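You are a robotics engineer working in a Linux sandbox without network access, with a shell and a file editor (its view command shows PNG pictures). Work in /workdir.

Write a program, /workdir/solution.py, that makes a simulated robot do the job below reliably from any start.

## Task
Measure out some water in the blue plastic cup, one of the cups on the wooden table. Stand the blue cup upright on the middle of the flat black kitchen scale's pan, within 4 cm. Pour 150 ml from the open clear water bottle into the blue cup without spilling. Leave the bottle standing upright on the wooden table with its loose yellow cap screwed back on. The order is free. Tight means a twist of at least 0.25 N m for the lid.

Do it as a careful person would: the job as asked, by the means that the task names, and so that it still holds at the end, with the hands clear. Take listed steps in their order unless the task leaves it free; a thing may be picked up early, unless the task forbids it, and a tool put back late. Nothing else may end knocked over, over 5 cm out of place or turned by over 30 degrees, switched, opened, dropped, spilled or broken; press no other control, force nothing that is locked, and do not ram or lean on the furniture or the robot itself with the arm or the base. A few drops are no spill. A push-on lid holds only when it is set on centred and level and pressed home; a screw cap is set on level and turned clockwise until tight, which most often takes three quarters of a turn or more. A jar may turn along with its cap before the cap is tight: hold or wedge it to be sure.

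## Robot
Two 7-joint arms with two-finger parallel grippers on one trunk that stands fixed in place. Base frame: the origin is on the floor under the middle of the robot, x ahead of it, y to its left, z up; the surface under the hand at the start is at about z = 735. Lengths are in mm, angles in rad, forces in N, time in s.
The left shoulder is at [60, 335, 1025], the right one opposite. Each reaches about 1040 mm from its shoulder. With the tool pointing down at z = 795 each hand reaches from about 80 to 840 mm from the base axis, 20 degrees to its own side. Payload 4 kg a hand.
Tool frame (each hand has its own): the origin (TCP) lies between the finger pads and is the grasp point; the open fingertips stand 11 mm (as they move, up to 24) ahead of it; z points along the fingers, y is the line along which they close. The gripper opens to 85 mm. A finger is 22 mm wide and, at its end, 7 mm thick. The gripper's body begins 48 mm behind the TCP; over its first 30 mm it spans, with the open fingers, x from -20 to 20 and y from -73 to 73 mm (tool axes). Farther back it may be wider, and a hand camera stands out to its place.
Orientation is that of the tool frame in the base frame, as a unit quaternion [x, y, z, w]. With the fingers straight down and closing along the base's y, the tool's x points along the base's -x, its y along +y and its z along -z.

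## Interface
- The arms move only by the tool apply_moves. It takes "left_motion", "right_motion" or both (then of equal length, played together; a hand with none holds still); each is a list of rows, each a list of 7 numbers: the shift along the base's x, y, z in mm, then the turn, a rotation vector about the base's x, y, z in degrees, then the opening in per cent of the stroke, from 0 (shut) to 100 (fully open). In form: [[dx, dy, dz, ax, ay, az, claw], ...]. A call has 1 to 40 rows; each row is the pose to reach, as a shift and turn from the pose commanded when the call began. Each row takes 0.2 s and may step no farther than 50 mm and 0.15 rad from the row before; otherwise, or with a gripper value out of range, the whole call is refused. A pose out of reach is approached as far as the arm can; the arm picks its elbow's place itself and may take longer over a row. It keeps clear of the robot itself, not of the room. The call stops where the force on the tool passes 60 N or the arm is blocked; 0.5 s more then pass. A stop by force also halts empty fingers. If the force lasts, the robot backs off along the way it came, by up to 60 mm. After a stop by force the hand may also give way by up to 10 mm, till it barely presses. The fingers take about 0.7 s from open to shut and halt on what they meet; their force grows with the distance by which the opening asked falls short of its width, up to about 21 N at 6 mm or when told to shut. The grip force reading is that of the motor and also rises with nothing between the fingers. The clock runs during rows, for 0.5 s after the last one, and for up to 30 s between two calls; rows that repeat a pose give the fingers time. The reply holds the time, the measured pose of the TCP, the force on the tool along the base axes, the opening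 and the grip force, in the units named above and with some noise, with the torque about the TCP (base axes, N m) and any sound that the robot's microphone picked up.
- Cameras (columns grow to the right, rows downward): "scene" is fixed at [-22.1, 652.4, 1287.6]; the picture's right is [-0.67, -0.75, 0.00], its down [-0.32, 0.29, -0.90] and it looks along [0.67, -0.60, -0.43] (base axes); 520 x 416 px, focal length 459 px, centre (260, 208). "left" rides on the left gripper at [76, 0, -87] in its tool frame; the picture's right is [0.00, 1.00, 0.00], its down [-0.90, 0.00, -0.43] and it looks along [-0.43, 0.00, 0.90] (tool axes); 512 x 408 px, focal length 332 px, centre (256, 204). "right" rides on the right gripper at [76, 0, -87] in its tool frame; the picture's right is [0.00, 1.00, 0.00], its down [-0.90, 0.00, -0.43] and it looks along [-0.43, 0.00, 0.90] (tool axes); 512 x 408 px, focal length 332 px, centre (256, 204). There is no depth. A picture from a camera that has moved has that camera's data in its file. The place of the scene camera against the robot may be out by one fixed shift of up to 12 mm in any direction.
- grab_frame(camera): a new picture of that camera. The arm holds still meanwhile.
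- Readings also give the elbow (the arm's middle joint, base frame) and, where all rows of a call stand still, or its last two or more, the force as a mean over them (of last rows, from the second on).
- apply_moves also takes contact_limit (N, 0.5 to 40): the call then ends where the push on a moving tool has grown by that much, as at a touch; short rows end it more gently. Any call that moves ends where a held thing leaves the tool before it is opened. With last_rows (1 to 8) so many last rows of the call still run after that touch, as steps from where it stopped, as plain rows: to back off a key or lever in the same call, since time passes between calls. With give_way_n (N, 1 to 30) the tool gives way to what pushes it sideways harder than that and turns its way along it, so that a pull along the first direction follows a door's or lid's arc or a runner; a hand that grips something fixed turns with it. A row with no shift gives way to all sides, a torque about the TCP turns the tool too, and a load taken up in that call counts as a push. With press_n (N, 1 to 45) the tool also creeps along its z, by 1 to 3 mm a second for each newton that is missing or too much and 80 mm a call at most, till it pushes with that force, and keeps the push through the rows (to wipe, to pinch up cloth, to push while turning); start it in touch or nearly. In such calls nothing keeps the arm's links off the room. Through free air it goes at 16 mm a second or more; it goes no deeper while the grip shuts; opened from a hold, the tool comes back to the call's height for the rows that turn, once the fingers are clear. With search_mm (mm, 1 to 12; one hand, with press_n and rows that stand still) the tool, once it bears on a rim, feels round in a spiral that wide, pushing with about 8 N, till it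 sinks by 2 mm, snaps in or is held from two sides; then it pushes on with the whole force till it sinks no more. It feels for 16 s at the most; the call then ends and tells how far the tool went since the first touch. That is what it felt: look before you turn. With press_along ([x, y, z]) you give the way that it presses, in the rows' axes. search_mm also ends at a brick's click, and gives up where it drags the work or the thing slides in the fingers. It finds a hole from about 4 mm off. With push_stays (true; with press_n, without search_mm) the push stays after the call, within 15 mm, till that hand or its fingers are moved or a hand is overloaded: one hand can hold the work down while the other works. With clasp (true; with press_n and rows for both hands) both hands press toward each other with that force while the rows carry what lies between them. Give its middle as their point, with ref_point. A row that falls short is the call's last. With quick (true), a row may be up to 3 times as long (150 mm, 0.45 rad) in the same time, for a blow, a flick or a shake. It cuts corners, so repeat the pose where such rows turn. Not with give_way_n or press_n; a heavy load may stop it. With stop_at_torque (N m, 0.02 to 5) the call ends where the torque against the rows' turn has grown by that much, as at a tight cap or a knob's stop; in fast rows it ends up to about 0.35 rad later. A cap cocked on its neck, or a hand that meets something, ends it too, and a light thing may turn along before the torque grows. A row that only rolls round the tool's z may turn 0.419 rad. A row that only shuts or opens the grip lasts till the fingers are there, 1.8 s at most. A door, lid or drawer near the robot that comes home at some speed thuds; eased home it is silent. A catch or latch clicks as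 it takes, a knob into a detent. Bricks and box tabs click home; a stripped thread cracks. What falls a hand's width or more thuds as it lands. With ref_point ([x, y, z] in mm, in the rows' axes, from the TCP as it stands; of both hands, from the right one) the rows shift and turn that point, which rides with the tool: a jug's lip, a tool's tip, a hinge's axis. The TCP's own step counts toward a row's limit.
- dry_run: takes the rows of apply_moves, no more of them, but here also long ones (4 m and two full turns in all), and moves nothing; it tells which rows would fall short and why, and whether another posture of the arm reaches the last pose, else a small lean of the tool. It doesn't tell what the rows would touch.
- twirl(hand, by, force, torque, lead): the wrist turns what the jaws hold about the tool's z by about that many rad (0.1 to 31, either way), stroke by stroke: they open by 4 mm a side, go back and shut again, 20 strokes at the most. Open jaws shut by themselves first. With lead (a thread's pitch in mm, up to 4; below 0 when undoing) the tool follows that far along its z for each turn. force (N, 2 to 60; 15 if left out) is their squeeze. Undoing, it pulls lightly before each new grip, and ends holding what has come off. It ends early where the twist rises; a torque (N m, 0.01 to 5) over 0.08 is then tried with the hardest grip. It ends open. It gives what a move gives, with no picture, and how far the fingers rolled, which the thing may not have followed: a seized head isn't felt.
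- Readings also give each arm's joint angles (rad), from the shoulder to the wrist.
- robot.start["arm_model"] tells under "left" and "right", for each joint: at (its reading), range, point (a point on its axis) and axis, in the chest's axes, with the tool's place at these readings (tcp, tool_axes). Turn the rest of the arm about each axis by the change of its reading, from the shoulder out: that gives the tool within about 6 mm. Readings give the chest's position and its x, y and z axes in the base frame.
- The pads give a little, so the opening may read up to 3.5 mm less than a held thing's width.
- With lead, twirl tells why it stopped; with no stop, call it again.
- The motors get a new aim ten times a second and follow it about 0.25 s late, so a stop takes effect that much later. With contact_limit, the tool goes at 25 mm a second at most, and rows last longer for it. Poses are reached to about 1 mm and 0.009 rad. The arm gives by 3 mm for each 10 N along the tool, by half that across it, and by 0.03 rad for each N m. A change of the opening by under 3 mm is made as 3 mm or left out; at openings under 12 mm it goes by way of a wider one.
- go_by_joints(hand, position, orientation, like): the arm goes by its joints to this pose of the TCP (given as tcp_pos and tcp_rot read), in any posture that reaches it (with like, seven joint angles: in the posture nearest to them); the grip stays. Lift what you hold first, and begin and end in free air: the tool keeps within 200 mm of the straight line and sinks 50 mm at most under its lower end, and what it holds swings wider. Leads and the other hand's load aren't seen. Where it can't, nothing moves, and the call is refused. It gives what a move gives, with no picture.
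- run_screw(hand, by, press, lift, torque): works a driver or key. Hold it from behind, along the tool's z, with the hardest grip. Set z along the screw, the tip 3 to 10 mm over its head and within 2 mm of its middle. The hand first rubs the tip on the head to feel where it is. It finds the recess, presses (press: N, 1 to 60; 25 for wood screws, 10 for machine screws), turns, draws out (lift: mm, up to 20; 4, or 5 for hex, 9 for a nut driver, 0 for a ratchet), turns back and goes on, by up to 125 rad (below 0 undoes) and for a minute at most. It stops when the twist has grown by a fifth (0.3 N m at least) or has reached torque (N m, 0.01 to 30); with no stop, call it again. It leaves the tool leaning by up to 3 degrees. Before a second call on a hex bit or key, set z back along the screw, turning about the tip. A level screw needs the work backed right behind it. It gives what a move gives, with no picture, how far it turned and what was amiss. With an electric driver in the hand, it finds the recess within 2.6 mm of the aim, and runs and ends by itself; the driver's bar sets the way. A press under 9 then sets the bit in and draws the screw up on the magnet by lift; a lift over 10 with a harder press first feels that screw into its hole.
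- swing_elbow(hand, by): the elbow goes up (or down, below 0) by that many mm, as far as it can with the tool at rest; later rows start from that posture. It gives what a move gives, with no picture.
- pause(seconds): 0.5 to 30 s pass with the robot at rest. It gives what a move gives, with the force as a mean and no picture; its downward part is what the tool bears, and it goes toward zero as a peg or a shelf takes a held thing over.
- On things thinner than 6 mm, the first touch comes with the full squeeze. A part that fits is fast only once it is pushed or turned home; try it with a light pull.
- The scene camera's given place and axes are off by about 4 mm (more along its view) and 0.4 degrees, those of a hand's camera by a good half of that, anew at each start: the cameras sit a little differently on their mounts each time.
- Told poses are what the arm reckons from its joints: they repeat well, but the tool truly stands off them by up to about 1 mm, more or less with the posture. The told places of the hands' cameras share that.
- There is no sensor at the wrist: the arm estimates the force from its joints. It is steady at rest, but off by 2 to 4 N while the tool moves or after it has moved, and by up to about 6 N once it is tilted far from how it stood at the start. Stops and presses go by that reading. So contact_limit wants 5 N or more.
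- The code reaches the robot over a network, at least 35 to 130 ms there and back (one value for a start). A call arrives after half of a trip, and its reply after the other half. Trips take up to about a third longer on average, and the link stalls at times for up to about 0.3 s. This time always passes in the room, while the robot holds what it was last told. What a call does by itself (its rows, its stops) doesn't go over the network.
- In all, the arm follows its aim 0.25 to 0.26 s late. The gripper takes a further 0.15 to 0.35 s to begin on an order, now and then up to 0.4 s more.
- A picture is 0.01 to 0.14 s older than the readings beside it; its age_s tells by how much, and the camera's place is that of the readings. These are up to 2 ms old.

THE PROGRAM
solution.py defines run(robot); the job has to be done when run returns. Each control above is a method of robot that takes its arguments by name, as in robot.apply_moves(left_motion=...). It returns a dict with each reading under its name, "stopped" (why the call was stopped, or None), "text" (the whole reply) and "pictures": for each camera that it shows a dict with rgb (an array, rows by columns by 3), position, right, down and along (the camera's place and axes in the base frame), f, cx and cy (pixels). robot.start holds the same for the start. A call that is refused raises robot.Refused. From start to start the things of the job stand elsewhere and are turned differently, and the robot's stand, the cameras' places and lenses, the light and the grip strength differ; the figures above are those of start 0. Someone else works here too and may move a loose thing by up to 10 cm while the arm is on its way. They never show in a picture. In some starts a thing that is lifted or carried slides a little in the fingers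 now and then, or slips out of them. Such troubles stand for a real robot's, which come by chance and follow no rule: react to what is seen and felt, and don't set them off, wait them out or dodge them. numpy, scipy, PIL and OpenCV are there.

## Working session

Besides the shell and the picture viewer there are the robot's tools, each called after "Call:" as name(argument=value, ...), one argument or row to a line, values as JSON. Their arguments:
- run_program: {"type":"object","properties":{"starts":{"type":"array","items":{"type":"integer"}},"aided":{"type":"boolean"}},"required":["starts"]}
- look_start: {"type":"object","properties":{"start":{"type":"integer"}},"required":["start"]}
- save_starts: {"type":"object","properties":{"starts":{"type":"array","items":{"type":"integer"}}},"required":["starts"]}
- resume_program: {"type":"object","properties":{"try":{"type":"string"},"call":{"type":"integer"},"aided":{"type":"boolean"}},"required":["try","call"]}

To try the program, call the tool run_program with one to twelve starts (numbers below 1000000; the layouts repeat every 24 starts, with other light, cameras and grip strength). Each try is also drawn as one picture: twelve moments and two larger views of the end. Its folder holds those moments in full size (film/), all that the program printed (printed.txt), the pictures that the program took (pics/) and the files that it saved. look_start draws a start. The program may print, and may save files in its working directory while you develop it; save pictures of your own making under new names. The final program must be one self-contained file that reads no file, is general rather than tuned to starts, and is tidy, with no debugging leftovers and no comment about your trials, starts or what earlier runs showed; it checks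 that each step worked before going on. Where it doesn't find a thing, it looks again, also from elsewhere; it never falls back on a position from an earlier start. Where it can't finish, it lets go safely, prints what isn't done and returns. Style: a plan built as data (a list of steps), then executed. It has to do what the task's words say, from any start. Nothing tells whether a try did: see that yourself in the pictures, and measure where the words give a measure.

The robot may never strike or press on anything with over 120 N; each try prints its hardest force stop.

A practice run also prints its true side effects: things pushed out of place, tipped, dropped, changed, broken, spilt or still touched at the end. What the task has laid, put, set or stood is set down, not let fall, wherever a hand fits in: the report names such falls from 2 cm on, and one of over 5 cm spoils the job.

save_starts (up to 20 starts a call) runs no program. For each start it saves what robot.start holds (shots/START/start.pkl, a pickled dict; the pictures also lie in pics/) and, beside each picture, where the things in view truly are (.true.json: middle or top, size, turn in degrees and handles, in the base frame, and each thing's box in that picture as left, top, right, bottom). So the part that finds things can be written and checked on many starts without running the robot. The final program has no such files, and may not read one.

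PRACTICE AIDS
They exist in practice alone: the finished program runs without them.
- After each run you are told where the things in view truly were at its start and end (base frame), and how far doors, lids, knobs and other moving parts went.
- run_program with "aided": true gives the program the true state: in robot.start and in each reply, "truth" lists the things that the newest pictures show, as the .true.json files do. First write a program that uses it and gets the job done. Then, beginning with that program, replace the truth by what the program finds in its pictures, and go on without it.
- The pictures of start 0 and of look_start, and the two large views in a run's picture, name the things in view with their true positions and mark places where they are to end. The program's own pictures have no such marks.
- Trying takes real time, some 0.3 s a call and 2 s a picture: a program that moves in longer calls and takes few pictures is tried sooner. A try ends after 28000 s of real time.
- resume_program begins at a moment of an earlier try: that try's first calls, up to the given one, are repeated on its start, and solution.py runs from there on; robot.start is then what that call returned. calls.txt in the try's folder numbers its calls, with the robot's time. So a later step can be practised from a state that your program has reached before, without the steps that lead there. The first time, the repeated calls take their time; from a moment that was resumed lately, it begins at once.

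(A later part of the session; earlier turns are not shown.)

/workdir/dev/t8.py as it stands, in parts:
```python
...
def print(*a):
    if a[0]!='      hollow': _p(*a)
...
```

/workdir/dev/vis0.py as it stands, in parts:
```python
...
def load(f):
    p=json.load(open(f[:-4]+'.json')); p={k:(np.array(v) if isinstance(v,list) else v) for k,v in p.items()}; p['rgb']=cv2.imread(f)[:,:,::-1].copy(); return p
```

```bash
cd /workdir/dev; cat p2_see.py; cat parts.py log.py build.sh s3.sh
```

```text
DIGIT_PITCH = 11.6
TEXT_SIZE = (56, 22)
MOST_GRAMS = 400


class View:
    """A hand camera's picture, with the means to look up places in it."""

    def __init__(self, picture, pos, rot, gap):
        self.rgb = np.asarray(picture["rgb"], np.float32)
        self.eye = np.asarray(picture["position"], float)
        self.axes = np.array([picture[key] for key in ("right", "down", "along")], float)
        self.focal = picture["f"]
        self.middle = np.array([picture["cx"], picture["cy"]]) - 0.5
        self.hand = pos, rot, gap

    def pixels(self, points):
        local = (points - self.eye) @ self.axes.T
        pixels = self.middle + self.focal * local[..., :2] / np.maximum(local[..., 2:], 1.0)
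        return np.clip(pixels, -4000, 4000).astype(np.float32)

    def sample(self, image, points):
        """Values of an image at a 2-D array of places; zero outside the picture."""
        return cv2.remap(image, self.pixels(points), None, cv2.INTER_LINEAR)

    @cached_property
    def clear(self):
        """One wherever the hand's own fingers are not in the way."""
        pos, rot, gap = self.hand
        mask = np.ones(self.rgb.shape[:2], np.float32)
        inner = gap / 2 - 2
        tip = np.interp(gap, [0, 50, 85], [26, 23, 14])
        for side in (-1, 1):
            for half, ys, zs in ((13, (inner, inner + 16), (-35, tip)),
                                 (21, (inner - 4, 76), (-60, tip - 42))):
                box = np.array([[x, side * y, z] for x in (-half, half) for y in ys for z in zs])
                hull = cv2.convexHull(self.pixels(pos + rot.apply(box)).astype(np.int32))
                cv2.fillConvexPoly(mask, hull, 0.0)
        return mask

    @cached_property
    def white(self):
        return self.rgb.min(axis=2)

    @cached_property
    def yellow(self):
        red, green, blue = np.moveaxis(self.rgb, 2, 0)
        return np.maximum(green - blue - 0.5 * np.abs(red - green), 0)

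    @cached_property
    def tints(self):
        """Logarithms of red over green and of green over blue."""
        red, green, blue = np.moveaxis(np.log(cv2.GaussianBlur(self.rgb, (0, 0), 0.8) + 10), 2, 0)
        return red - green, green - blue

    @cached_property
    def wood(self):
        """One wherever the picture has the colour of the table."""
        warm, golden = self.tints
        rough = (warm > 0.08) & (warm < 0.45) & (golden > 0.2) & (golden < 0.7)
        if rough.sum() < 2000:
            return np.zeros_like(warm)
        like = ((np.abs(warm - np.median(warm[rough])) < 0.11)
                & (np.abs(golden - np.median(golden[rough])) < 0.17))
        return (like & (self.rgb[..., 0] > 60)) * self.clear


def grid(middle, z, half, step=1.0):
    """Places on a level square: rows run along x and columns along y."""
    ticks = np.arange(-half, half + step / 2, step)
    xs, ys = np.meshgrid(middle[0] + ticks, middle[1] + ticks, indexing="ij")
    return np.dstack([xs, ys, np.full_like(xs, z)])


def band(inner, outer):
    """Kernel that averages over a ring."""
    size = int(np.ceil(outer))
    distance = np.hypot(*np.mgrid[-size:size + 1, -size:size + 1])
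    kernel = ((distance >= inner) & (distance <= outer)).astype(np.float32)
    return kernel / kernel.sum()


def peaks(score, places, least, spacing):
    """Places of the best scores, best first."""
    score, found = score.copy(), []
    while len(found) < 5 and score.max() > least:
        found.append(places[np.unravel_index(score.argmax(), score.shape)])
        score[np.linalg.norm(places - found[-1], axis=-1) < spacing] = 0
    return found


def fit_ring(view, image, middle, radius, contrast):
    """Refine a bright level ring. Gives its middle, its radius and how much of it is borne out."""
    spokes = np.array([level(angle) for angle in range(0, 360, 5)])
    steps = np.arange(-8, 8.01, 0.25)
    design = np.column_stack([spokes[:, :2], np.ones(len(spokes))])
    for _ in range(2):
        places = middle + spokes[:, None] * (radius + steps)[None, :, None]
        profile = cv2.GaussianBlur(view.sample(image, places), (9, 1), 2.0)
        ridge = profile[:, 16:-16] - np.maximum(profile[:, :-32], profile[:, 32:])
        offset = steps[16:-16][ridge.argmax(axis=1)]
        in_view = view.sample(view.clear, places).min(axis=1) > 0.5
        seen = in_view & (ridge.max(axis=1) > contrast)
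        weight = seen.astype(float)
        if seen.sum() < 12:
            return middle, radius, 0.0
        for _ in range(8):
            shift = np.linalg.lstsq(design * weight[:, None], offset * weight, rcond=None)[0]
            miss = np.abs(offset - design @ shift)
            weight = seen / np.sqrt(1 + (miss / 0.6) ** 2)
        middle, radius = middle + at(shift, 0), radius + shift[2]
    return middle, radius, np.mean(seen & (miss < 1.3)) / np.clip(1.5 * in_view.mean(), 0.6, 1)


def find_rings(view, image, near, z, half, radius, contrast):
    """Middles of the bright level rings of one size at one height, clearest first."""
    places = grid(near, z, half + radius + 8)
    chart = cv2.GaussianBlur(view.sample(image, places), (0, 0), 0.7)
    disc = cv2.getStructuringElement(cv2.MORPH_ELLIPSE, (9, 9))
    ridge = np.clip(cv2.morphologyEx(chart, cv2.MORPH_TOPHAT, disc) / (3 * contrast), 0, 1)
    ridge *= view.sample(view.clear, places)
    on, inside, outside = (cv2.filter2D(ridge, -1, band(radius + a, radius + b))
                           for a, b in ((-1.3, 1.3), (-8, -4.5), (4.5, 8)))
    rings = []
    for guess in peaks(on - 0.5 * (inside + outside), places, 0.22, radius) + [at(near, z)]:
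        middle, size, share = fit_ring(view, image, guess, radius, contrast)
        leeway = 1.2 + radius * (0.015 + 10 / np.linalg.norm(middle - view.eye))
        if share > 0.4 and abs(size - radius) < leeway and apart(middle, near) < half:
            rings.append((share, middle[:2]))
    return [middle for _, middle in sorted(rings, key=lambda ring: -ring[0])]


def blueness(view, xy, foot):
    """How much bluer than its white rim a cup's outer wall is; zero where that is not shown."""
    spokes = np.array([level(angle) for angle in range(0, 360, 6)])
    heights = np.linspace(25, 100, 10)[:, None, None]
    radii = np.interp(heights, [0, CUP_HEIGHT], [CUP_FOOT_RADIUS, RIM_RADIUS]) - 2
    wall = at(xy, foot) + spokes * radii + UP * heights
    rim = at(xy, foot + RIM_HEIGHT) + spokes[None] * RIM_RADIUS
    sight = view.eye - wall
    at_rim = wall + sight * (foot + CUP_HEIGHT - wall[..., 2:]) / sight[..., 2:]
    shown = ((np.linalg.norm(at_rim[..., :2] - xy, axis=-1) > CUP_RADIUS + 4)
             & ((sight * spokes).sum(axis=-1) > 0.6 * np.linalg.norm(sight[..., :2], axis=-1))
             & (view.sample(view.clear, wall) > 0.9))
    if shown.sum() < 25:
        return 0.0
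    golden = view.tints[1]
    return float(np.median(view.sample(golden, rim)) - np.percentile(view.sample(golden, wall)[shown], 30))


def find_cups(view, near, half, foot=TABLE):
    rims = find_rings(view, view.white, near, foot + RIM_HEIGHT, half, RIM_RADIUS, 7.0)
    return [Cup(xy, blueness(view, xy, foot)) for xy in rims]


def find_neck(view, near, half):
    """Where the open bottle stands, by the yellow ring on its neck."""
    rings = find_rings(view, view.yellow, near, TABLE + RING_HEIGHT, half, RING_RADIUS, 7.0)
    return rings[0] if rings else None


def find_cap(view, near, half, foot=TABLE):
    """The middle of the yellow cap, lying level at this height."""
    warm, golden = view.tints
    pitch = 0.5 if half < 160 else 1.0
    places = grid(near, foot + CAP_HEIGHT / 2, half + 40, pitch)
    chart = view.sample(golden - np.abs(warm), places)
    clear = view.sample(view.clear, places)
    found = []
    for threshold in (0.2, 0.27, 0.34, 0.42, 0.55):
        mask = cv2.morphologyEx((chart > threshold).astype(np.uint8), cv2.MORPH_OPEN, np.ones((5, 5)))
        for outline in cv2.findContours(mask, cv2.RETR_EXTERNAL, cv2.CHAIN_APPROX_NONE)[0]:
            area = cv2.contourArea(outline) * pitch ** 2
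            if not 600 < area < 1600:
                continue
            (column, row), sides, _ = cv2.fitEllipse(outline)
            middle = places[0, 0, :2] + pitch * np.array([row, column])
            narrow, wide = pitch * np.sort(sides)
            slope = apart(view.eye, middle) / (view.eye[2] - foot)
            misfit = abs(narrow - 2 * CAP_RADIUS) + abs(wide - 2 * CAP_RADIUS - CAP_HEIGHT * slope)
            whole = area > 0.95 * np.pi / 4 * narrow * wide and clear[outline[:, 0, 1], outline[:, 0, 0]].min() > 0.5
            if whole and misfit < 9 and apart(middle, near) < half:
                found.append((misfit, middle))
    return min(found, key=lambda cap: cap[0])[1] if found else None


def hollowness(view, xy, foot):
    """How much darker the cap's middle is than its edge, as it is when the open side is up."""
    spokes = np.array([level(angle) for angle in range(0, 360, 10)])
    places = at(xy, foot + CAP_HEIGHT) + spokes[:, None] * np.arange(0, 19, 0.5)[None, :, None]
    profile = view.sample(view.rgb, places)[..., 1]
    return 1 - np.percentile(profile[:, :20], 25) / np.median(profile[:, 24:].max(axis=1))


def standardised(rows):
    rows = rows - rows.mean(axis=-1, keepdims=True)
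    return rows / (np.linalg.norm(rows, axis=-1, keepdims=True) + 1e-6)


@lru_cache(maxsize=None)
def text_templates():
    """The display for each weight, sharp and blurred, at two pixels to the millimetre."""
    lines = [line.split("|")[:-1] for line in FONT.strip("\n").split("\n")]
    glyphs = {char: np.array([[" .+#".index(dot) / 3 for dot in line[i]] for line in lines], np.float32)
              for i, char in enumerate("0123456789g")}
    width, height = 2 * TEXT_SIZE[0], 2 * TEXT_SIZE[1]
    templates = []
    for grams in range(MOST_GRAMS):
        digits = str(grams)
        zoom = 2 * (0.935 if len(digits) == 3 else 1.0)
        left = -((len(digits) + 0.5) * DIGIT_PITCH + 12.7) / 2
        starts = [i * DIGIT_PITCH - 0.2 for i in range(len(digits))] + [(len(digits) + 0.5) * DIGIT_PITCH]
        text = np.zeros((height, width), np.float32)
        for char, start in zip(digits + "g", starts):
            warp = np.array([[zoom, 0, (left + start + 0.5) * zoom + width / 2 - 0.5],
                             [0, zoom, -9.5 * zoom + height / 2 - 0.5]])
            text += cv2.warpAffine(glyphs[char], warp, (width, height))
        templates.append([cv2.GaussianBlur(text, (0, 0), blur).ravel() for blur in (0.6, 1.6, 2.6)])
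    return standardised(np.array(templates))


def read_panel(view, xy, heading):
    """Read the scale's display that lies about here, its text upright toward the heading."""
    width, height = 2 * TEXT_SIZE[0], 2 * TEXT_SIZE[1]
    across = (np.arange(width + 24) - (width + 23) / 2)[None, :, None] / 2
    down = (np.arange(height + 24) - (height + 23) / 2)[:, None, None] / 2
    green = view.sample(view.rgb, at(xy, PAN + 1) + across * level(heading - 90) - down * level(heading))[..., 1]
    ink = 1 - green / (cv2.morphologyEx(green, cv2.MORPH_CLOSE, np.ones((13, 13))) + 1)
    shifts = [(row, column) for row in range(-2, 3) for column in range(-2, 3)]
    cuts = np.array([ink[12 + r:12 + r + height, 12 + c:12 + c + width].ravel() for r, c in shifts])
    templates = text_templates()
    match = (templates.reshape(-1, width * height) @ standardised(cuts).T).reshape(MOST_GRAMS, -1, len(shifts))
    grams, _, best = np.unravel_index(match.argmax(), match.shape)
    row, column = shifts[best]
    moved = (column * level(heading - 90) - row * level(heading))[:2] / 2
    return Panel(xy + moved, heading, int(grams), float(match.max()))


def find_panel(view, near, half):
    """The scale's display: a bright oblong of the right size that shows a weight."""
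    places = grid(near, PAN + 1, half + 40)
    chart = view.sample(view.white, places)
    tried, best = [], None
    for threshold in range(70, 250, 12):
        for outline in cv2.findContours((chart > threshold).astype(np.uint8), cv2.RETR_LIST,
                                        cv2.CHAIN_APPROX_NONE)[0]:
            if not 130 < len(outline) < 260:
                continue
            outline = cv2.convexHull(outline)
            short, long = sorted(cv2.minAreaRect(outline)[1])
            if abs(long + 1 - PANEL_SIZE[0]) > 4 or abs(short + 1 - PANEL_SIZE[1]) > 3.5:
                continue
            moments = cv2.moments(outline)
            xy = places[0, 0, :2] + np.array([moments["m01"], moments["m10"]]) / moments["m00"]
            if sum(apart(xy, other) < 5 for other in tried) >= 4:
                continue
            tried.append(xy)
            slant = np.degrees(np.arctan2(2 * moments["mu11"], moments["mu20"] - moments["mu02"])) / 2
            for heading in (-slant, 180 - slant):
                panel = read_panel(view, xy, heading)
                if panel.match > 0.75 and (best is None or panel.match > best.match):
                    best = panel
    return best


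def pan_middle(panel):
    return panel.xy + turn(UP, panel.heading).apply(at(PANEL_TO_PAN, 0))[:2]

def source(dev):
    s=''.join(open(f'/workdir/dev/{f}.py').read() for f in ('p1_base','p2_font','p2_see','p3_hand','p4_job'))
    def after(a,b):
        nonlocal s
        assert s.count(a)==1,a; s=s.replace(a,a+b)
    if dev:
        after('''        reading, now = weigh(job), job.link.readings["t"]\n''','''        print(f"      tilt {job.tilt:.1f} g {reading} flow {flow:.1f}")\n''')
        after('''    before, job.poured = job.poured, settled_weight(job) - job.empty_grams\n''','''    print(f"{job.poured} g of water are in the cup")\n''')
        after('''        step = PLAN[index]\n''','''        print("==", step.name)\n''')
        after('''    job.camera_error = left.rot.inv().apply(at(sightings[1] - job.bottle, 0))\n''','''    print("      neck", job.bottle, "camera", job.camera_error)\n''')
    return s
if __name__=='__main__':
    import sys
    dev=len(sys.argv)>1 and sys.argv[1]=='dev'
    open('/workdir/solution.py','w').write(source(dev)+(open('/workdir/dev/log.py').read() if dev else ''))


# ---------------- development logging
import pickle as _pickle, time as _time
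_run = run
_print = print
_log = open('log.txt', 'w')
def print(*a):
    _print(*a, file=_log, flush=True)
    if isinstance(a[0], str) and a[0].startswith(('Could', 'Not done', 'The cap')): _print(a[0][:160])
np.set_printoptions(precision=1, suppress=True, linewidth=200)
class _Proxy:
    NAMES = ('blue plastic cup', 'water bottle', 'lid', 'kitchen scale pan')
    def __init__(s, robot):
        s.r = robot; s.start = robot.start; s.Refused = robot.Refused; s.n = 0; s.last = robot.start; s.seen = {}
    def __getattr__(s, name):
        def f(**k):
            s.n += 1
            try: o = getattr(s.r, name)(**k)
            except s.r.Refused as e:
                print(s.n, name, 'REFUSED', e); raise
            if name == 'grab_frame':
                p = o['pictures'][k['camera']]
                _pickle.dump(dict(p, truth=o.get('truth'), last={a: b for a, b in s.last.items() if a not in ('pictures', 'truth', 'arm_model')}), open(f'v{s.n:03d}.pkl', 'wb'))
                msg = ''
                for t in o.get('truth') or []:
                    if t['name'] in s.NAMES:
                        v = (t.get('centre', t.get('top')), t.get('tilt'))
                        if s.seen.get(t['name']) != v: s.seen[t['name']] = v; msg += f" [{t['name'][:5]} {v[0]} {v[1]}]"
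                print(s.n, 'look', k['camera'], msg)
                return {a: b for a, b in o.items() if a != 'truth'}
            if name == 'dry_run':
                print(s.n, 'dry', o['text'][:200]); return o
            s.last = o
            h = k.get('hand') or ('left' if 'left_motion' in k else 'right' if 'right_motion' in k else None)
            extra = {a: b for a, b in k.items() if a not in ('left_motion', 'right_motion', 'hand', 'like', 'position', 'orientation')}
            more = {a: b for a, b in o.items() if not a.startswith(('left', 'right', 'chest', 'stopped', 'head')) and a not in ('t', 'text', 'stopped', 'pictures', 'truth')}
            if h:
                print(s.n, name[:5], h[0].upper(), len(k.get(h + '_motion', [])), extra or '', 't', o['t'], o[h + '_tcp_pos'], 'gap', o[h + '_finger_gap'], 'F', o[h + '_force'], 'q', np.round(o[h + '_joint angles'], 1), 'e', np.round(o[h + '_elbow']).astype(int), (o['stopped'] or '')[:90], more or '')
            return {a: b for a, b in o.items() if a != 'truth'}
        return f
def run(robot):
    t = _time.process_time()
    _run(_Proxy(robot))
    print('cpu', round(_time.process_time() - t, 1))
#!/bin/bash
cd /workdir/dev
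python3 parts.py $1 && python3 -m py_compile ../solution.py && wc -l ../solution.py
rm -rf ../__pycache__
python3 summ2.py "$@" | sed 's/STOP [0-9]* apply L stopped in row 3 (left hand): it sank and bears again, or is held from two sides; the comm//; s/the left tool went since the first touch//; s/; the commanded pose is now the[a-z ]*//g; s/STOP [0-9]* apply L stopped in row [0-9]* (left hand): the held thing left the tool//' | cut -c1-330
```

```bash
cd /workdir/runs/025_start72; ls . film | head -80; cat printed.txt | cut -c1-300 | head -60; cut -c1-260 log.txt | awk '/== pick up the bottle/{f=1} f' | head -120
```

```text
.:
calls.txt
film
film.png
log.txt
pics
printed.txt
solution.py
v005.pkl
v007.pkl
v009.pkl
v011.pkl
v015.pkl
v018.pkl
v020.pkl
v022.pkl
v031.pkl
v034.pkl
v036.pkl
v038.pkl
v046.pkl
v048.pkl
v049.pkl
v051.pkl
v056.pkl
v060.pkl
v062.pkl
v064.pkl
v066.pkl
v068.pkl
v070.pkl
v076.pkl
v078.pkl
v079.pkl

film:
00_0s.png
01_19s.png
02_32s.png
03_38s.png
04_49s.png
05_61s.png
06_73s.png
07_85s.png
08_98s.png
09_104s.png
10_118s.png
11_126s.png
Could not stand the cup on the scale: stopped in row 10 (left hand): the held thing left the tool; the commanded pose is now the measured one
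Could not pour the water: the bottle has left the fingers
Could not pick up the bottle: go_by_joints was refused: it found no way there; nothing moved
Could not pick up the bottle: go_by_joints was refused: it found no way there; nothing moved
Could not pick up the bottle: go_by_joints was refused: it found no way there; nothing moved
Could not pick up the bottle: go_by_joints was refused: it found no way there; nothing moved
Could not pick up the bottle: go_by_joints was refused: it found no way there; nothing moved
Could not pick up the bottle: go_by_joints was refused: it found no way there; nothing moved
Could not pick up the bottle: go_by_joints was refused: it found no way there; nothing moved
Could not pick up the bottle: go_by_joints was refused: it found no way there; nothing moved
Not done: pick up the bottle; pour the water; stand the bottle on the table; sight the bottle's neck; pick up the cap; set the cap on the bottle; screw the cap 
== pick up the bottle
52 apply L 5  t 83.3 [643.9, 77.9, 1027.1] gap 84.8 F [2.7, -1.3, 0.1] q [ 0.2  0.4 -0.1  2.1  0.3 -0.5 -0.1] e [ 230  300 1408]  
53 apply L 6  t 85.3 [644.0, 78.9, 1125.4] gap 84.8 F [0.9, -1.5, -0.1] q [ 0.1  0.3 -0.4  1.4  0.3  0.7 -0.2] e [ 200  324 1421]  
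54 go_by L 0  t 88.1 [539.7, -0.6, 1124.4] gap 84.8 F [0.2, -1.5, 1.4] q [ 0.6  0.5  0.   1.  -0.   1.4  0. ] e [ 219  227 1401]  
55 apply L 1  t 88.8 [527.9, 8.9, 1125.4] gap 84.8 F [1.0, -0.1, 1.0] q [ 0.6  0.4  0.   1.1 -0.   1.4  0. ] e [ 206  237 1409]  
56 look left 
57 dry every row is in reach
58 apply R 12  t 92.0 [497.5, -61.9, 995.4] gap 85.3 F [2.2, 0.3, 0.0] q [-0.8  1.1 -1.4  2.2  0.3 -0.   1. ] e [ 308 -617 1208]  
59 apply R 1  t 92.8 [498.0, -62.8, 994.3] gap 85.3 F [1.9, 0.6, 0.6] q [-0.8  1.1 -1.4  2.2  0.3 -0.   1. ] e [ 308 -618 1207]  
60 look left 
61 apply R 3  t 94.0 [499.5, -59.2, 945.0] gap 85.3 F [2.9, 2.1, -1.2] q [-0.8  1.2 -1.3  2.2  0.3 -0.1  1.1] e [ 333 -617 1168]  
62 look left 
63 apply R 3  t 95.4 [501.7, -53.2, 900.4] gap 85.3 F [1.2, -0.1, -0.7] q [-0.7  1.3 -1.2  2.2  0.4 -0.2  1.1] e [ 354 -611 1132]  
64 look left 
65 apply R 3  t 96.7 [503.8, -45.9, 860.1] gap 85.3 F [3.3, 1.0, -0.9] q [-0.7  1.4 -1.1  2.2  0.5 -0.2  1.1] e [ 372 -605 1092]  
66 look left 
67 apply R 3  t 98.0 [511.1, -29.5, 828.6] gap 85.3 F [3.0, 0.9, -0.7] q [-0.6  1.5 -1.1  2.1  0.5 -0.3  1.2] e [ 390 -588 1065]  
68 look left 
69 apply R 3  t 99.3 [523.9, 9.3, 814.9] gap 85.3 F [0.5, -0.7, -0.7] q [-0.5  1.5 -1.1  2.1  0.5 -0.3  1.2] e [ 418 -550 1051]  
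70 look left 
71 apply R 2  t 101.5 [523.6, 8.5, 815.2] gap 60.8 F [0.6, -0.7, -0.4] q [-0.5  1.5 -1.1  2.1  0.5 -0.3  1.2] e [ 417 -551 1051]  
72 apply R 6  t 103.9 [523.1, 8.6, 876.9] gap 60.8 F [3.2, 1.6, 3.9] q [-0.5  1.4 -1.2  2.1  0.3 -0.3  1.1] e [ 408 -551 1112]  
== pour the water
73 go_by L 0  t 106.0 [746.7, 26.8, 1123.9] gap 84.8 F [-2.0, -1.9, 0.2] q [ 0.6  0.6  0.3  1.  -0.3  0.9  0.2] e [ 266  202 1369]  
74 apply R 22  t 111.5 [847.4, -140.1, 874.9] gap 42.4 F [4.7, 2.9, 1.0] q [-0.2  1.3 -0.9  1.5 -0.4 -1.   1.1] e [ 454 -408 1151]  
75 apply L 7  t 114.0 [674.0, 60.4, 960.0] gap 84.8 F [1.0, -2.9, 1.1] q [-0.1  0.7 -0.6  2.  -0.1 -0.6  0.5] e [ 336  366 1341]  
76 look left  [blue  [842.0, -16.0, 813.0] 0] [kitch [839.0, -20.0, 753.0] None] [water [804.0, -140.0, 827.0] 48]
78 look left 
79 look left 
80 apply R 1  t 116.1 [848.2, -138.9, 873.8] gap 42.4 F [6.0, 2.6, 1.7] q [-0.2  1.3 -0.9  1.5 -0.4 -1.   1.1] e [ 454 -409 1151]  
Could not pour the water: the bottle has left the fingers
== pick up the bottle
81 apply L 5  t 117.7 [642.9, 78.4, 1027.0] gap 84.8 F [0.4, -1.0, 1.1] q [-0.2  0.5 -0.7  2.1 -0.1 -0.5  0.4] e [ 261  377 1392]  
82 apply R 2  t 120.1 [848.1, -139.3, 873.8] gap 85.3 F [4.6, 2.1, 0.8] q [-0.2  1.3 -0.9  1.5 -0.4 -1.   1.1] e [ 454 -409 1151]  
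83 apply R 15  t 123.6 [772.9, -146.0, 1063.8] gap 85.3 F [2.3, -2.7, -0.4] q [-0.3  0.8 -1.1  1.7 -0.8 -0.9  1.2] e [ 358 -426 1306]  
84 apply L 6  t 125.8 [642.5, 78.5, 1125.0] gap 84.8 F [-0.2, -3.0, -0.4] q [ 0.6  0.3  0.2  1.5 -0.2  0.7  0.1] e [ 171  266 1425]  
85 go_by_joints REFUSED it found no way there; nothing moved
Could not pick up the bottle: go_by_joints was refused: it found no way there; nothing moved
== pick up the bottle
86 go_by_joints REFUSED it found no way there; nothing moved
Could not pick up the bottle: go_by_joints was refused: it found no way there; nothing moved
== pick up the bottle
87 go_by_joints REFUSED it found no way there; nothing moved
Could not pick up the bottle: go_by_joints was refused: it found no way there; nothing moved
== pick up the bottle
88 go_by_joints REFUSED it found no way there; nothing moved
Could not pick up the bottle: go_by_joints was refused: it found no way there; nothing moved
== pick up the bottle
89 go_by_joints REFUSED it found no way there; nothing moved
Could not pick up the bottle: go_by_joints was refused: it found no way there; nothing moved
== pick up the bottle
90 go_by_joints REFUSED it found no way there; nothing moved
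Could not pick up the bottle: go_by_joints was refused: it found no way there; nothing moved
== pick up the bottle
91 go_by_joints REFUSED it found no way there; nothing moved
Could not pick up the bottle: go_by_joints was refused: it found no way there; nothing moved
== pick up the bottle
92 go_by_joints REFUSED it found no way there; nothing moved
Could not pick up the bottle: go_by_joints was refused: it found no way there; nothing moved
Not done: pick up the bottle; pour the water; stand the bottle on the table; sight the bottle's neck; pick up the cap; set the cap on the bottle; screw the cap tight; take the hands away; check the result
cpu 8.3
```

View /workdir/runs/025_start72/film.png

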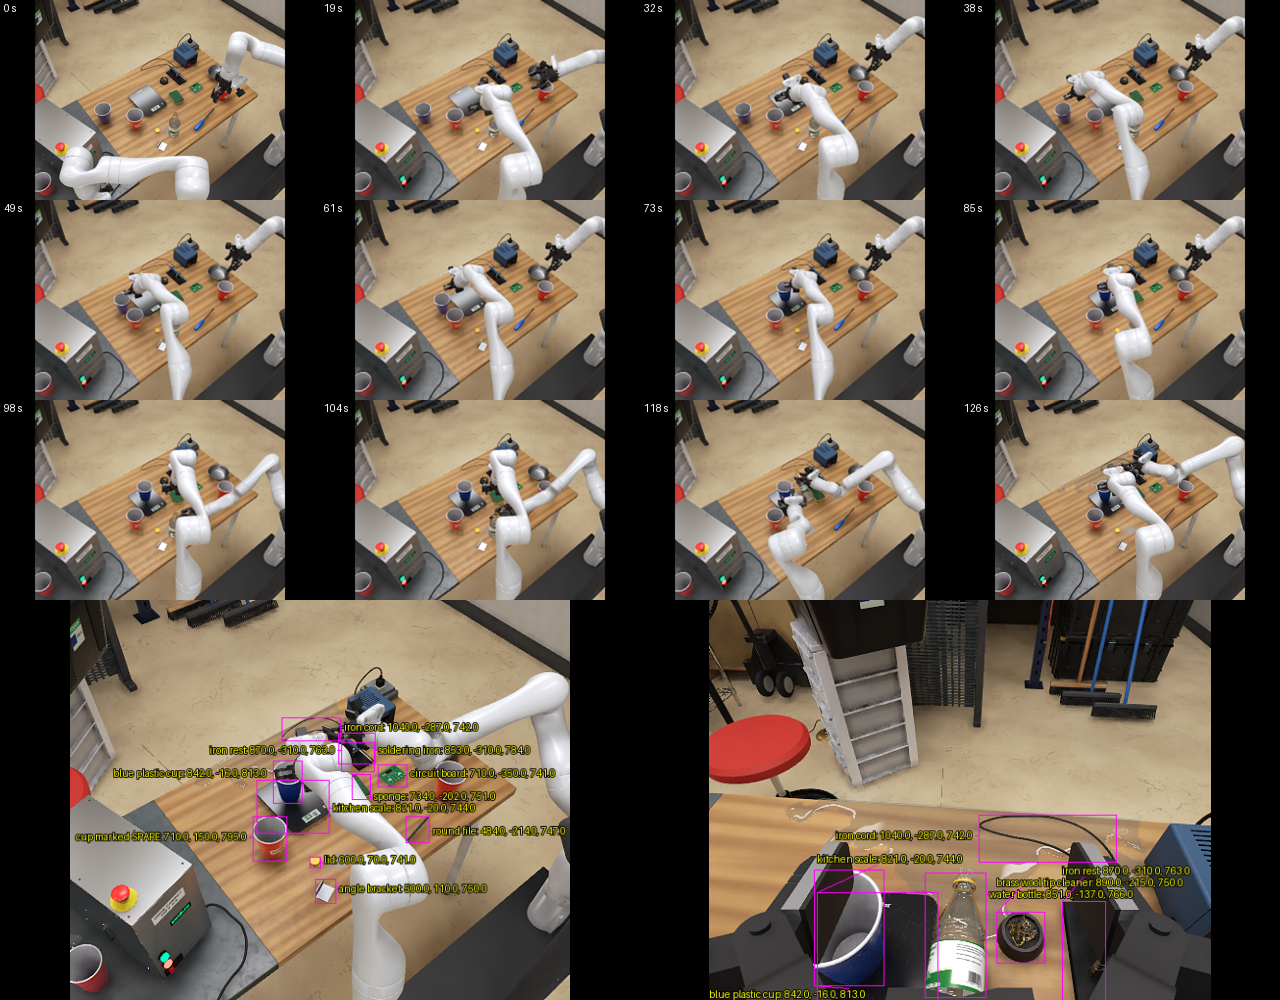

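```bash
cd /workdir/dev; cat show.py; cat t12.py; sed -n 68,80p ../runs/025_start72/calls.txt | cut -c1-300
```

```text
import sys,pickle,cv2,numpy as np,glob
# show.py run cols scale n...
run=f'/workdir/runs/{sys.argv[1]}'; cols=int(sys.argv[2]); k=float(sys.argv[3]); ims=[]
for n in sys.argv[4:]:
    im=pickle.load(open(f'{run}/v{int(n):03d}.pkl','rb'))['rgb'][:,:,::-1].copy(); o=np.zeros((416,520,3),np.uint8); im=im[:416,:520]; o[:im.shape[0],:im.shape[1]]=im
    cv2.putText(o,n,(5,18),0,0.7,(0,255,0),2); ims.append(o)
while len(ims)%cols: ims.append(np.zeros_like(ims[0]))
im=np.vstack([np.hstack(ims[i:i+cols]) for i in range(0,len(ims),cols)])
cv2.imwrite('/workdir/dev/g.png',cv2.resize(im,None,fx=k,fy=k,interpolation=cv2.INTER_AREA))
from tv import *
for run in sys.argv[1:]:
    prev=None; out=[]
    for f in sorted(glob.glob(f'/workdir/runs/{run}/v*.pkl')):
        p=pickle.load(open(f,'rb')); l=p['last']
        for t in p.get('truth') or []:
            if t['name']=='water bottle' and 50<l['right_finger_gap']<70:
                r=Rotation.from_quat(l['right_tcp_rot']); o=r.inv().apply(np.array(t['centre'])-l['right_tcp_pos'])
                o=np.array([o@[0.94,0,-0.342],o[1],o@[0.342,0,0.94]])
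                tilt=np.degrees(np.arccos(np.clip(r.apply([0.94,0,-0.342])[2],-1,1)))
                if prev is None or np.abs(o-prev).max()>2: out.append(f"{f[-7:-4]} t{l['t']:.0f} axis/y/ahead {o.round()} hand tilt {tilt:.0f} true {t.get('tilt')} gap {l['right_finger_gap']}"); prev=o
    print(run); print('   '+'\n   '.join(out))
68 98.0 s grab_frame
69 99.3 s apply_moves
70 99.3 s grab_frame
71 101.5 s apply_moves
72 103.9 s apply_moves
73 106.0 s go_by_joints
74 111.5 s apply_moves
75 114.0 s apply_moves
76 114.1 s grab_frame
77 115.1 s pause
78 115.2 s grab_frame
79 115.2 s grab_frame
80 116.1 s apply_moves
```

```bash
cd /workdir/dev; python3 show.py 025_start72 2 1.0 70 76 78 79; python3 t12.py 025_start72 024_start66 024_start67; python3 - <<'E'
import pickle
for n in (70,76,78,79):
    p=pickle.load(open(f'/workdir/runs/025_start72/v{n:03d}.pkl','rb'))
    for t in p['truth']:
        if t['name']=='water bottle': print(n,t)
    print({k:v for k,v in p['last'].items() if k.startswith('right') or k=='text'})
E
```

```text
025_start72
   
024_start66
   060 t94 axis/y/ahead [22.  0.  2.] hand tilt 0 true 2 gap 58.0
   094 t114 axis/y/ahead [18. -1. -0.] hand tilt 73 true 73 gap 58.4
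   144 t156 axis/y/ahead [7. 0. 8.] hand tilt 0 true 0 gap 58.4
024_start67
   062 t104 axis/y/ahead [27. -2.  6.] hand tilt 0 true 0 gap 58.8
   068 t111 axis/y/ahead [29. -1.  6.] hand tilt 45 true 45 gap 58.8
   143 t171 axis/y/ahead [24. -0.  9.] hand tilt 0 true 0 gap 58.1
70 {'name': 'water bottle', 'centre': [523.0, 6.0, 841.0], 'size': [64.0, 64.0, 213.0], 'yaw': -110.0, 'tilt': 0, 'foot_top_z': [735.0, 948.0]}
{'text': "t: 99.3\nleft_tcp_pos: [528.1, 8.8, 1125.4]\nleft_tcp_rot: [0.946, -0.297, 0.125, 0.039]\nleft_force: [0.8, -1.0, 0.9]\nleft_moment: [0.08, -0.04, -0.02]\nleft_finger_gap: 84.8\nleft_gripper_force: 0.0\nleft_joint angles: [0.599, 0.424, 0.002, 1.096, -0.003, 1.358, 0.012]\nleft_elbow: [206.0, 237.1, 1408.0]\nright_tcp_pos: [523.9, 9.3, 814.9]\nright_tcp_rot: [0.672, 0.466, 0.471, -0.332]\nright_force: [0.5, -0.7, -0.7]\nright_moment: [0.35, 0.15, 0.31]\nright_finger_gap: 85.3\nright_gripper_force: 0.1\nright_joint angles: [-0.531, 1.522, -1.084, 2.051, 0.468, -0.323, 1.159]\nright_elbow: [418.0, -550.1, 1050.9]\nright joints allow a turn about the tool's z of: [6.109, -3.665]\nchest position: [-0.0, -0.2, 1024.9]\nchest axes: [[1.0, 0.0, 0.0], [0.0, 1.0, 0.0], [0.0, 0.0, 1.0]]", 'right_tcp_pos': [523.9, 9.3, 814.9], 'right_tcp_rot': [0.672, 0.466, 0.471, -0.332], 'right_force': [0.5, -0.7, -0.7], 'right_moment': [0.35, 0.15, 0.31], 'right_finger_gap': 85.3, 'right_gripper_force': 0.1, 'right_joint angles': [-0.531, 1.522, -1.084, 2.051, 0.468, -0.323, 1.159], 'right_elbow': [418.0, -550.1, 1050.9], "right joints allow a turn about the tool's z of": [6.109, -3.665]}
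76 {'name': 'water bottle', 'centre': [804.0, -140.0, 827.0], 'size': [64.0, 64.0, 213.0], 'yaw': -149.0, 'tilt': 48, 'foot_top_z': [725.0, 929.0]}
{'text': "t: 114.0\nleft_tcp_pos: [674.0, 60.4, 960.0]\nleft_tcp_rot: [0.815, -0.215, 0.518, 0.142]\nleft_force: [1.0, -2.9, 1.1]\nleft_moment: [0.26, 0.15, 0.2]\nleft_finger_gap: 84.8\nleft_gripper_force: 0.0\nleft_joint angles: [-0.106, 0.73, -0.635, 2.012, -0.101, -0.618, 0.496]\nleft_elbow: [335.9, 366.2, 1341.0]\nright_tcp_pos: [847.4, -139.9, 874.9]\nright_tcp_rot: [0.819, 0.035, 0.572, -0.025]\nright_force: [5.6, 2.7, 2.2]\nright_moment: [0.11, 0.52, -0.35]\nright_finger_gap: 42.4\nright_gripper_force: 21.6\nright_joint angles: [-0.175, 1.278, -0.937, 1.545, -0.417, -0.97, 1.08]\nright_elbow: [454.0, -407.1, 1152.1]\nleft joints allow a turn about the tool's z of: [6.109, -6.109]\nchest position: [-0.0, -0.2, 1024.9]\nchest axes: [[1.0, 0.0, 0.0], [0.0, 1.0, 0.0], [0.0, 0.0, 1.0]]", 'right_tcp_pos': [847.4, -139.9, 874.9], 'right_tcp_rot': [0.819, 0.035, 0.572, -0.025], 'right_force': [5.6, 2.7, 2.2], 'right_moment': [0.11, 0.52, -0.35], 'right_finger_gap': 42.4, 'right_gripper_force': 21.6, 'right_joint angles': [-0.175, 1.278, -0.937, 1.545, -0.417, -0.97, 1.08], 'right_elbow': [454.0, -407.1, 1152.1]}
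78 {'name': 'water bottle', 'centre': [804.0, -140.0, 827.0], 'size': [64.0, 64.0, 213.0], 'yaw': -149.0, 'tilt': 48, 'foot_top_z': [725.0, 929.0]}
{'text': 't: 115.1\nleft_tcp_pos: [674.1, 60.3, 959.5]\nleft_tcp_rot: [0.816, -0.215, 0.518, 0.142]\nleft_force: [0.6, -2.6, 1.6]\nleft_mean force: [0.65, -2.56, 1.63]\nleft_moment: [0.19, 0.26, 0.3]\nleft_finger_gap: 84.8\nleft_gripper_force: 0.1\nleft_joint angles: [-0.105, 0.73, -0.634, 2.011, -0.103, -0.616, 0.496]\nleft_elbow: [335.9, 366.2, 1341.0]\nright_tcp_pos: [847.4, -139.9, 874.9]\nright_tcp_rot: [0.819, 0.034, 0.572, -0.024]\nright_force: [5.5, 2.7, 2.0]\nright_mean force: [5.44, 2.74, 1.97]\nright_moment: [0.1, 0.51, -0.35]\nright_finger_gap: 42.4\nright_gripper_force: 21.7\nright_joint angles: [-0.175, 1.278, -0.937, 1.545, -0.417, -0.97, 1.08]\nright_elbow: [454.0, -407.1, 1152.1]\nchest position: [-0.0, -0.2, 1024.9]\nchest axes: [[1.0, 0.0, 0.0], [0.0, 1.0, 0.0], [0.0, 0.0, 1.0]]', 'right_tcp_pos': [847.4, -139.9, 874.9], 'right_tcp_rot': [0.819, 0.034, 0.572, -0.024], 'right_force': [5.5, 2.7, 2.0], 'right_mean force': [5.44, 2.74, 1.97], 'right_moment': [0.1, 0.51, -0.35], 'right_finger_gap': 42.4, 'right_gripper_force': 21.7, 'right_joint angles': [-0.175, 1.278, -0.937, 1.545, -0.417, -0.97, 1.08], 'right_elbow': [454.0, -407.1, 1152.1]}
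79 {'name': 'water bottle', 'centre': [804.0, -140.0, 827.0], 'size': [64.0, 64.0, 213.0], 'yaw': -149.0, 'tilt': 48, 'foot_top_z': [725.0, 929.0]}
{'text': 't: 115.1\nleft_tcp_pos: [674.1, 60.3, 959.5]\nleft_tcp_rot: [0.816, -0.215, 0.518, 0.142]\nleft_force: [0.6, -2.6, 1.6]\nleft_mean force: [0.65, -2.56, 1.63]\nleft_moment: [0.19, 0.26, 0.3]\nleft_finger_gap: 84.8\nleft_gripper_force: 0.1\nleft_joint angles: [-0.105, 0.73, -0.634, 2.011, -0.103, -0.616, 0.496]\nleft_elbow: [335.9, 366.2, 1341.0]\nright_tcp_pos: [847.4, -139.9, 874.9]\nright_tcp_rot: [0.819, 0.034, 0.572, -0.024]\nright_force: [5.5, 2.7, 2.0]\nright_mean force: [5.44, 2.74, 1.97]\nright_moment: [0.1, 0.51, -0.35]\nright_finger_gap: 42.4\nright_gripper_force: 21.7\nright_joint angles: [-0.175, 1.278, -0.937, 1.545, -0.417, -0.97, 1.08]\nright_elbow: [454.0, -407.1, 1152.1]\nchest position: [-0.0, -0.2, 1024.9]\nchest axes: [[1.0, 0.0, 0.0], [0.0, 1.0, 0.0], [0.0, 0.0, 1.0]]', 'right_tcp_pos': [847.4, -139.9, 874.9], 'right_tcp_rot': [0.819, 0.034, 0.572, -0.024], 'right_force': [5.5, 2.7, 2.0], 'right_mean force': [5.44, 2.74, 1.97], 'right_moment': [0.1, 0.51, -0.35], 'right_finger_gap': 42.4, 'right_gripper_force': 21.7, 'right_joint angles': [-0.175, 1.278, -0.937, 1.545, -0.417, -0.97, 1.08], 'right_elbow': [454.0, -407.1, 1152.1]}
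```

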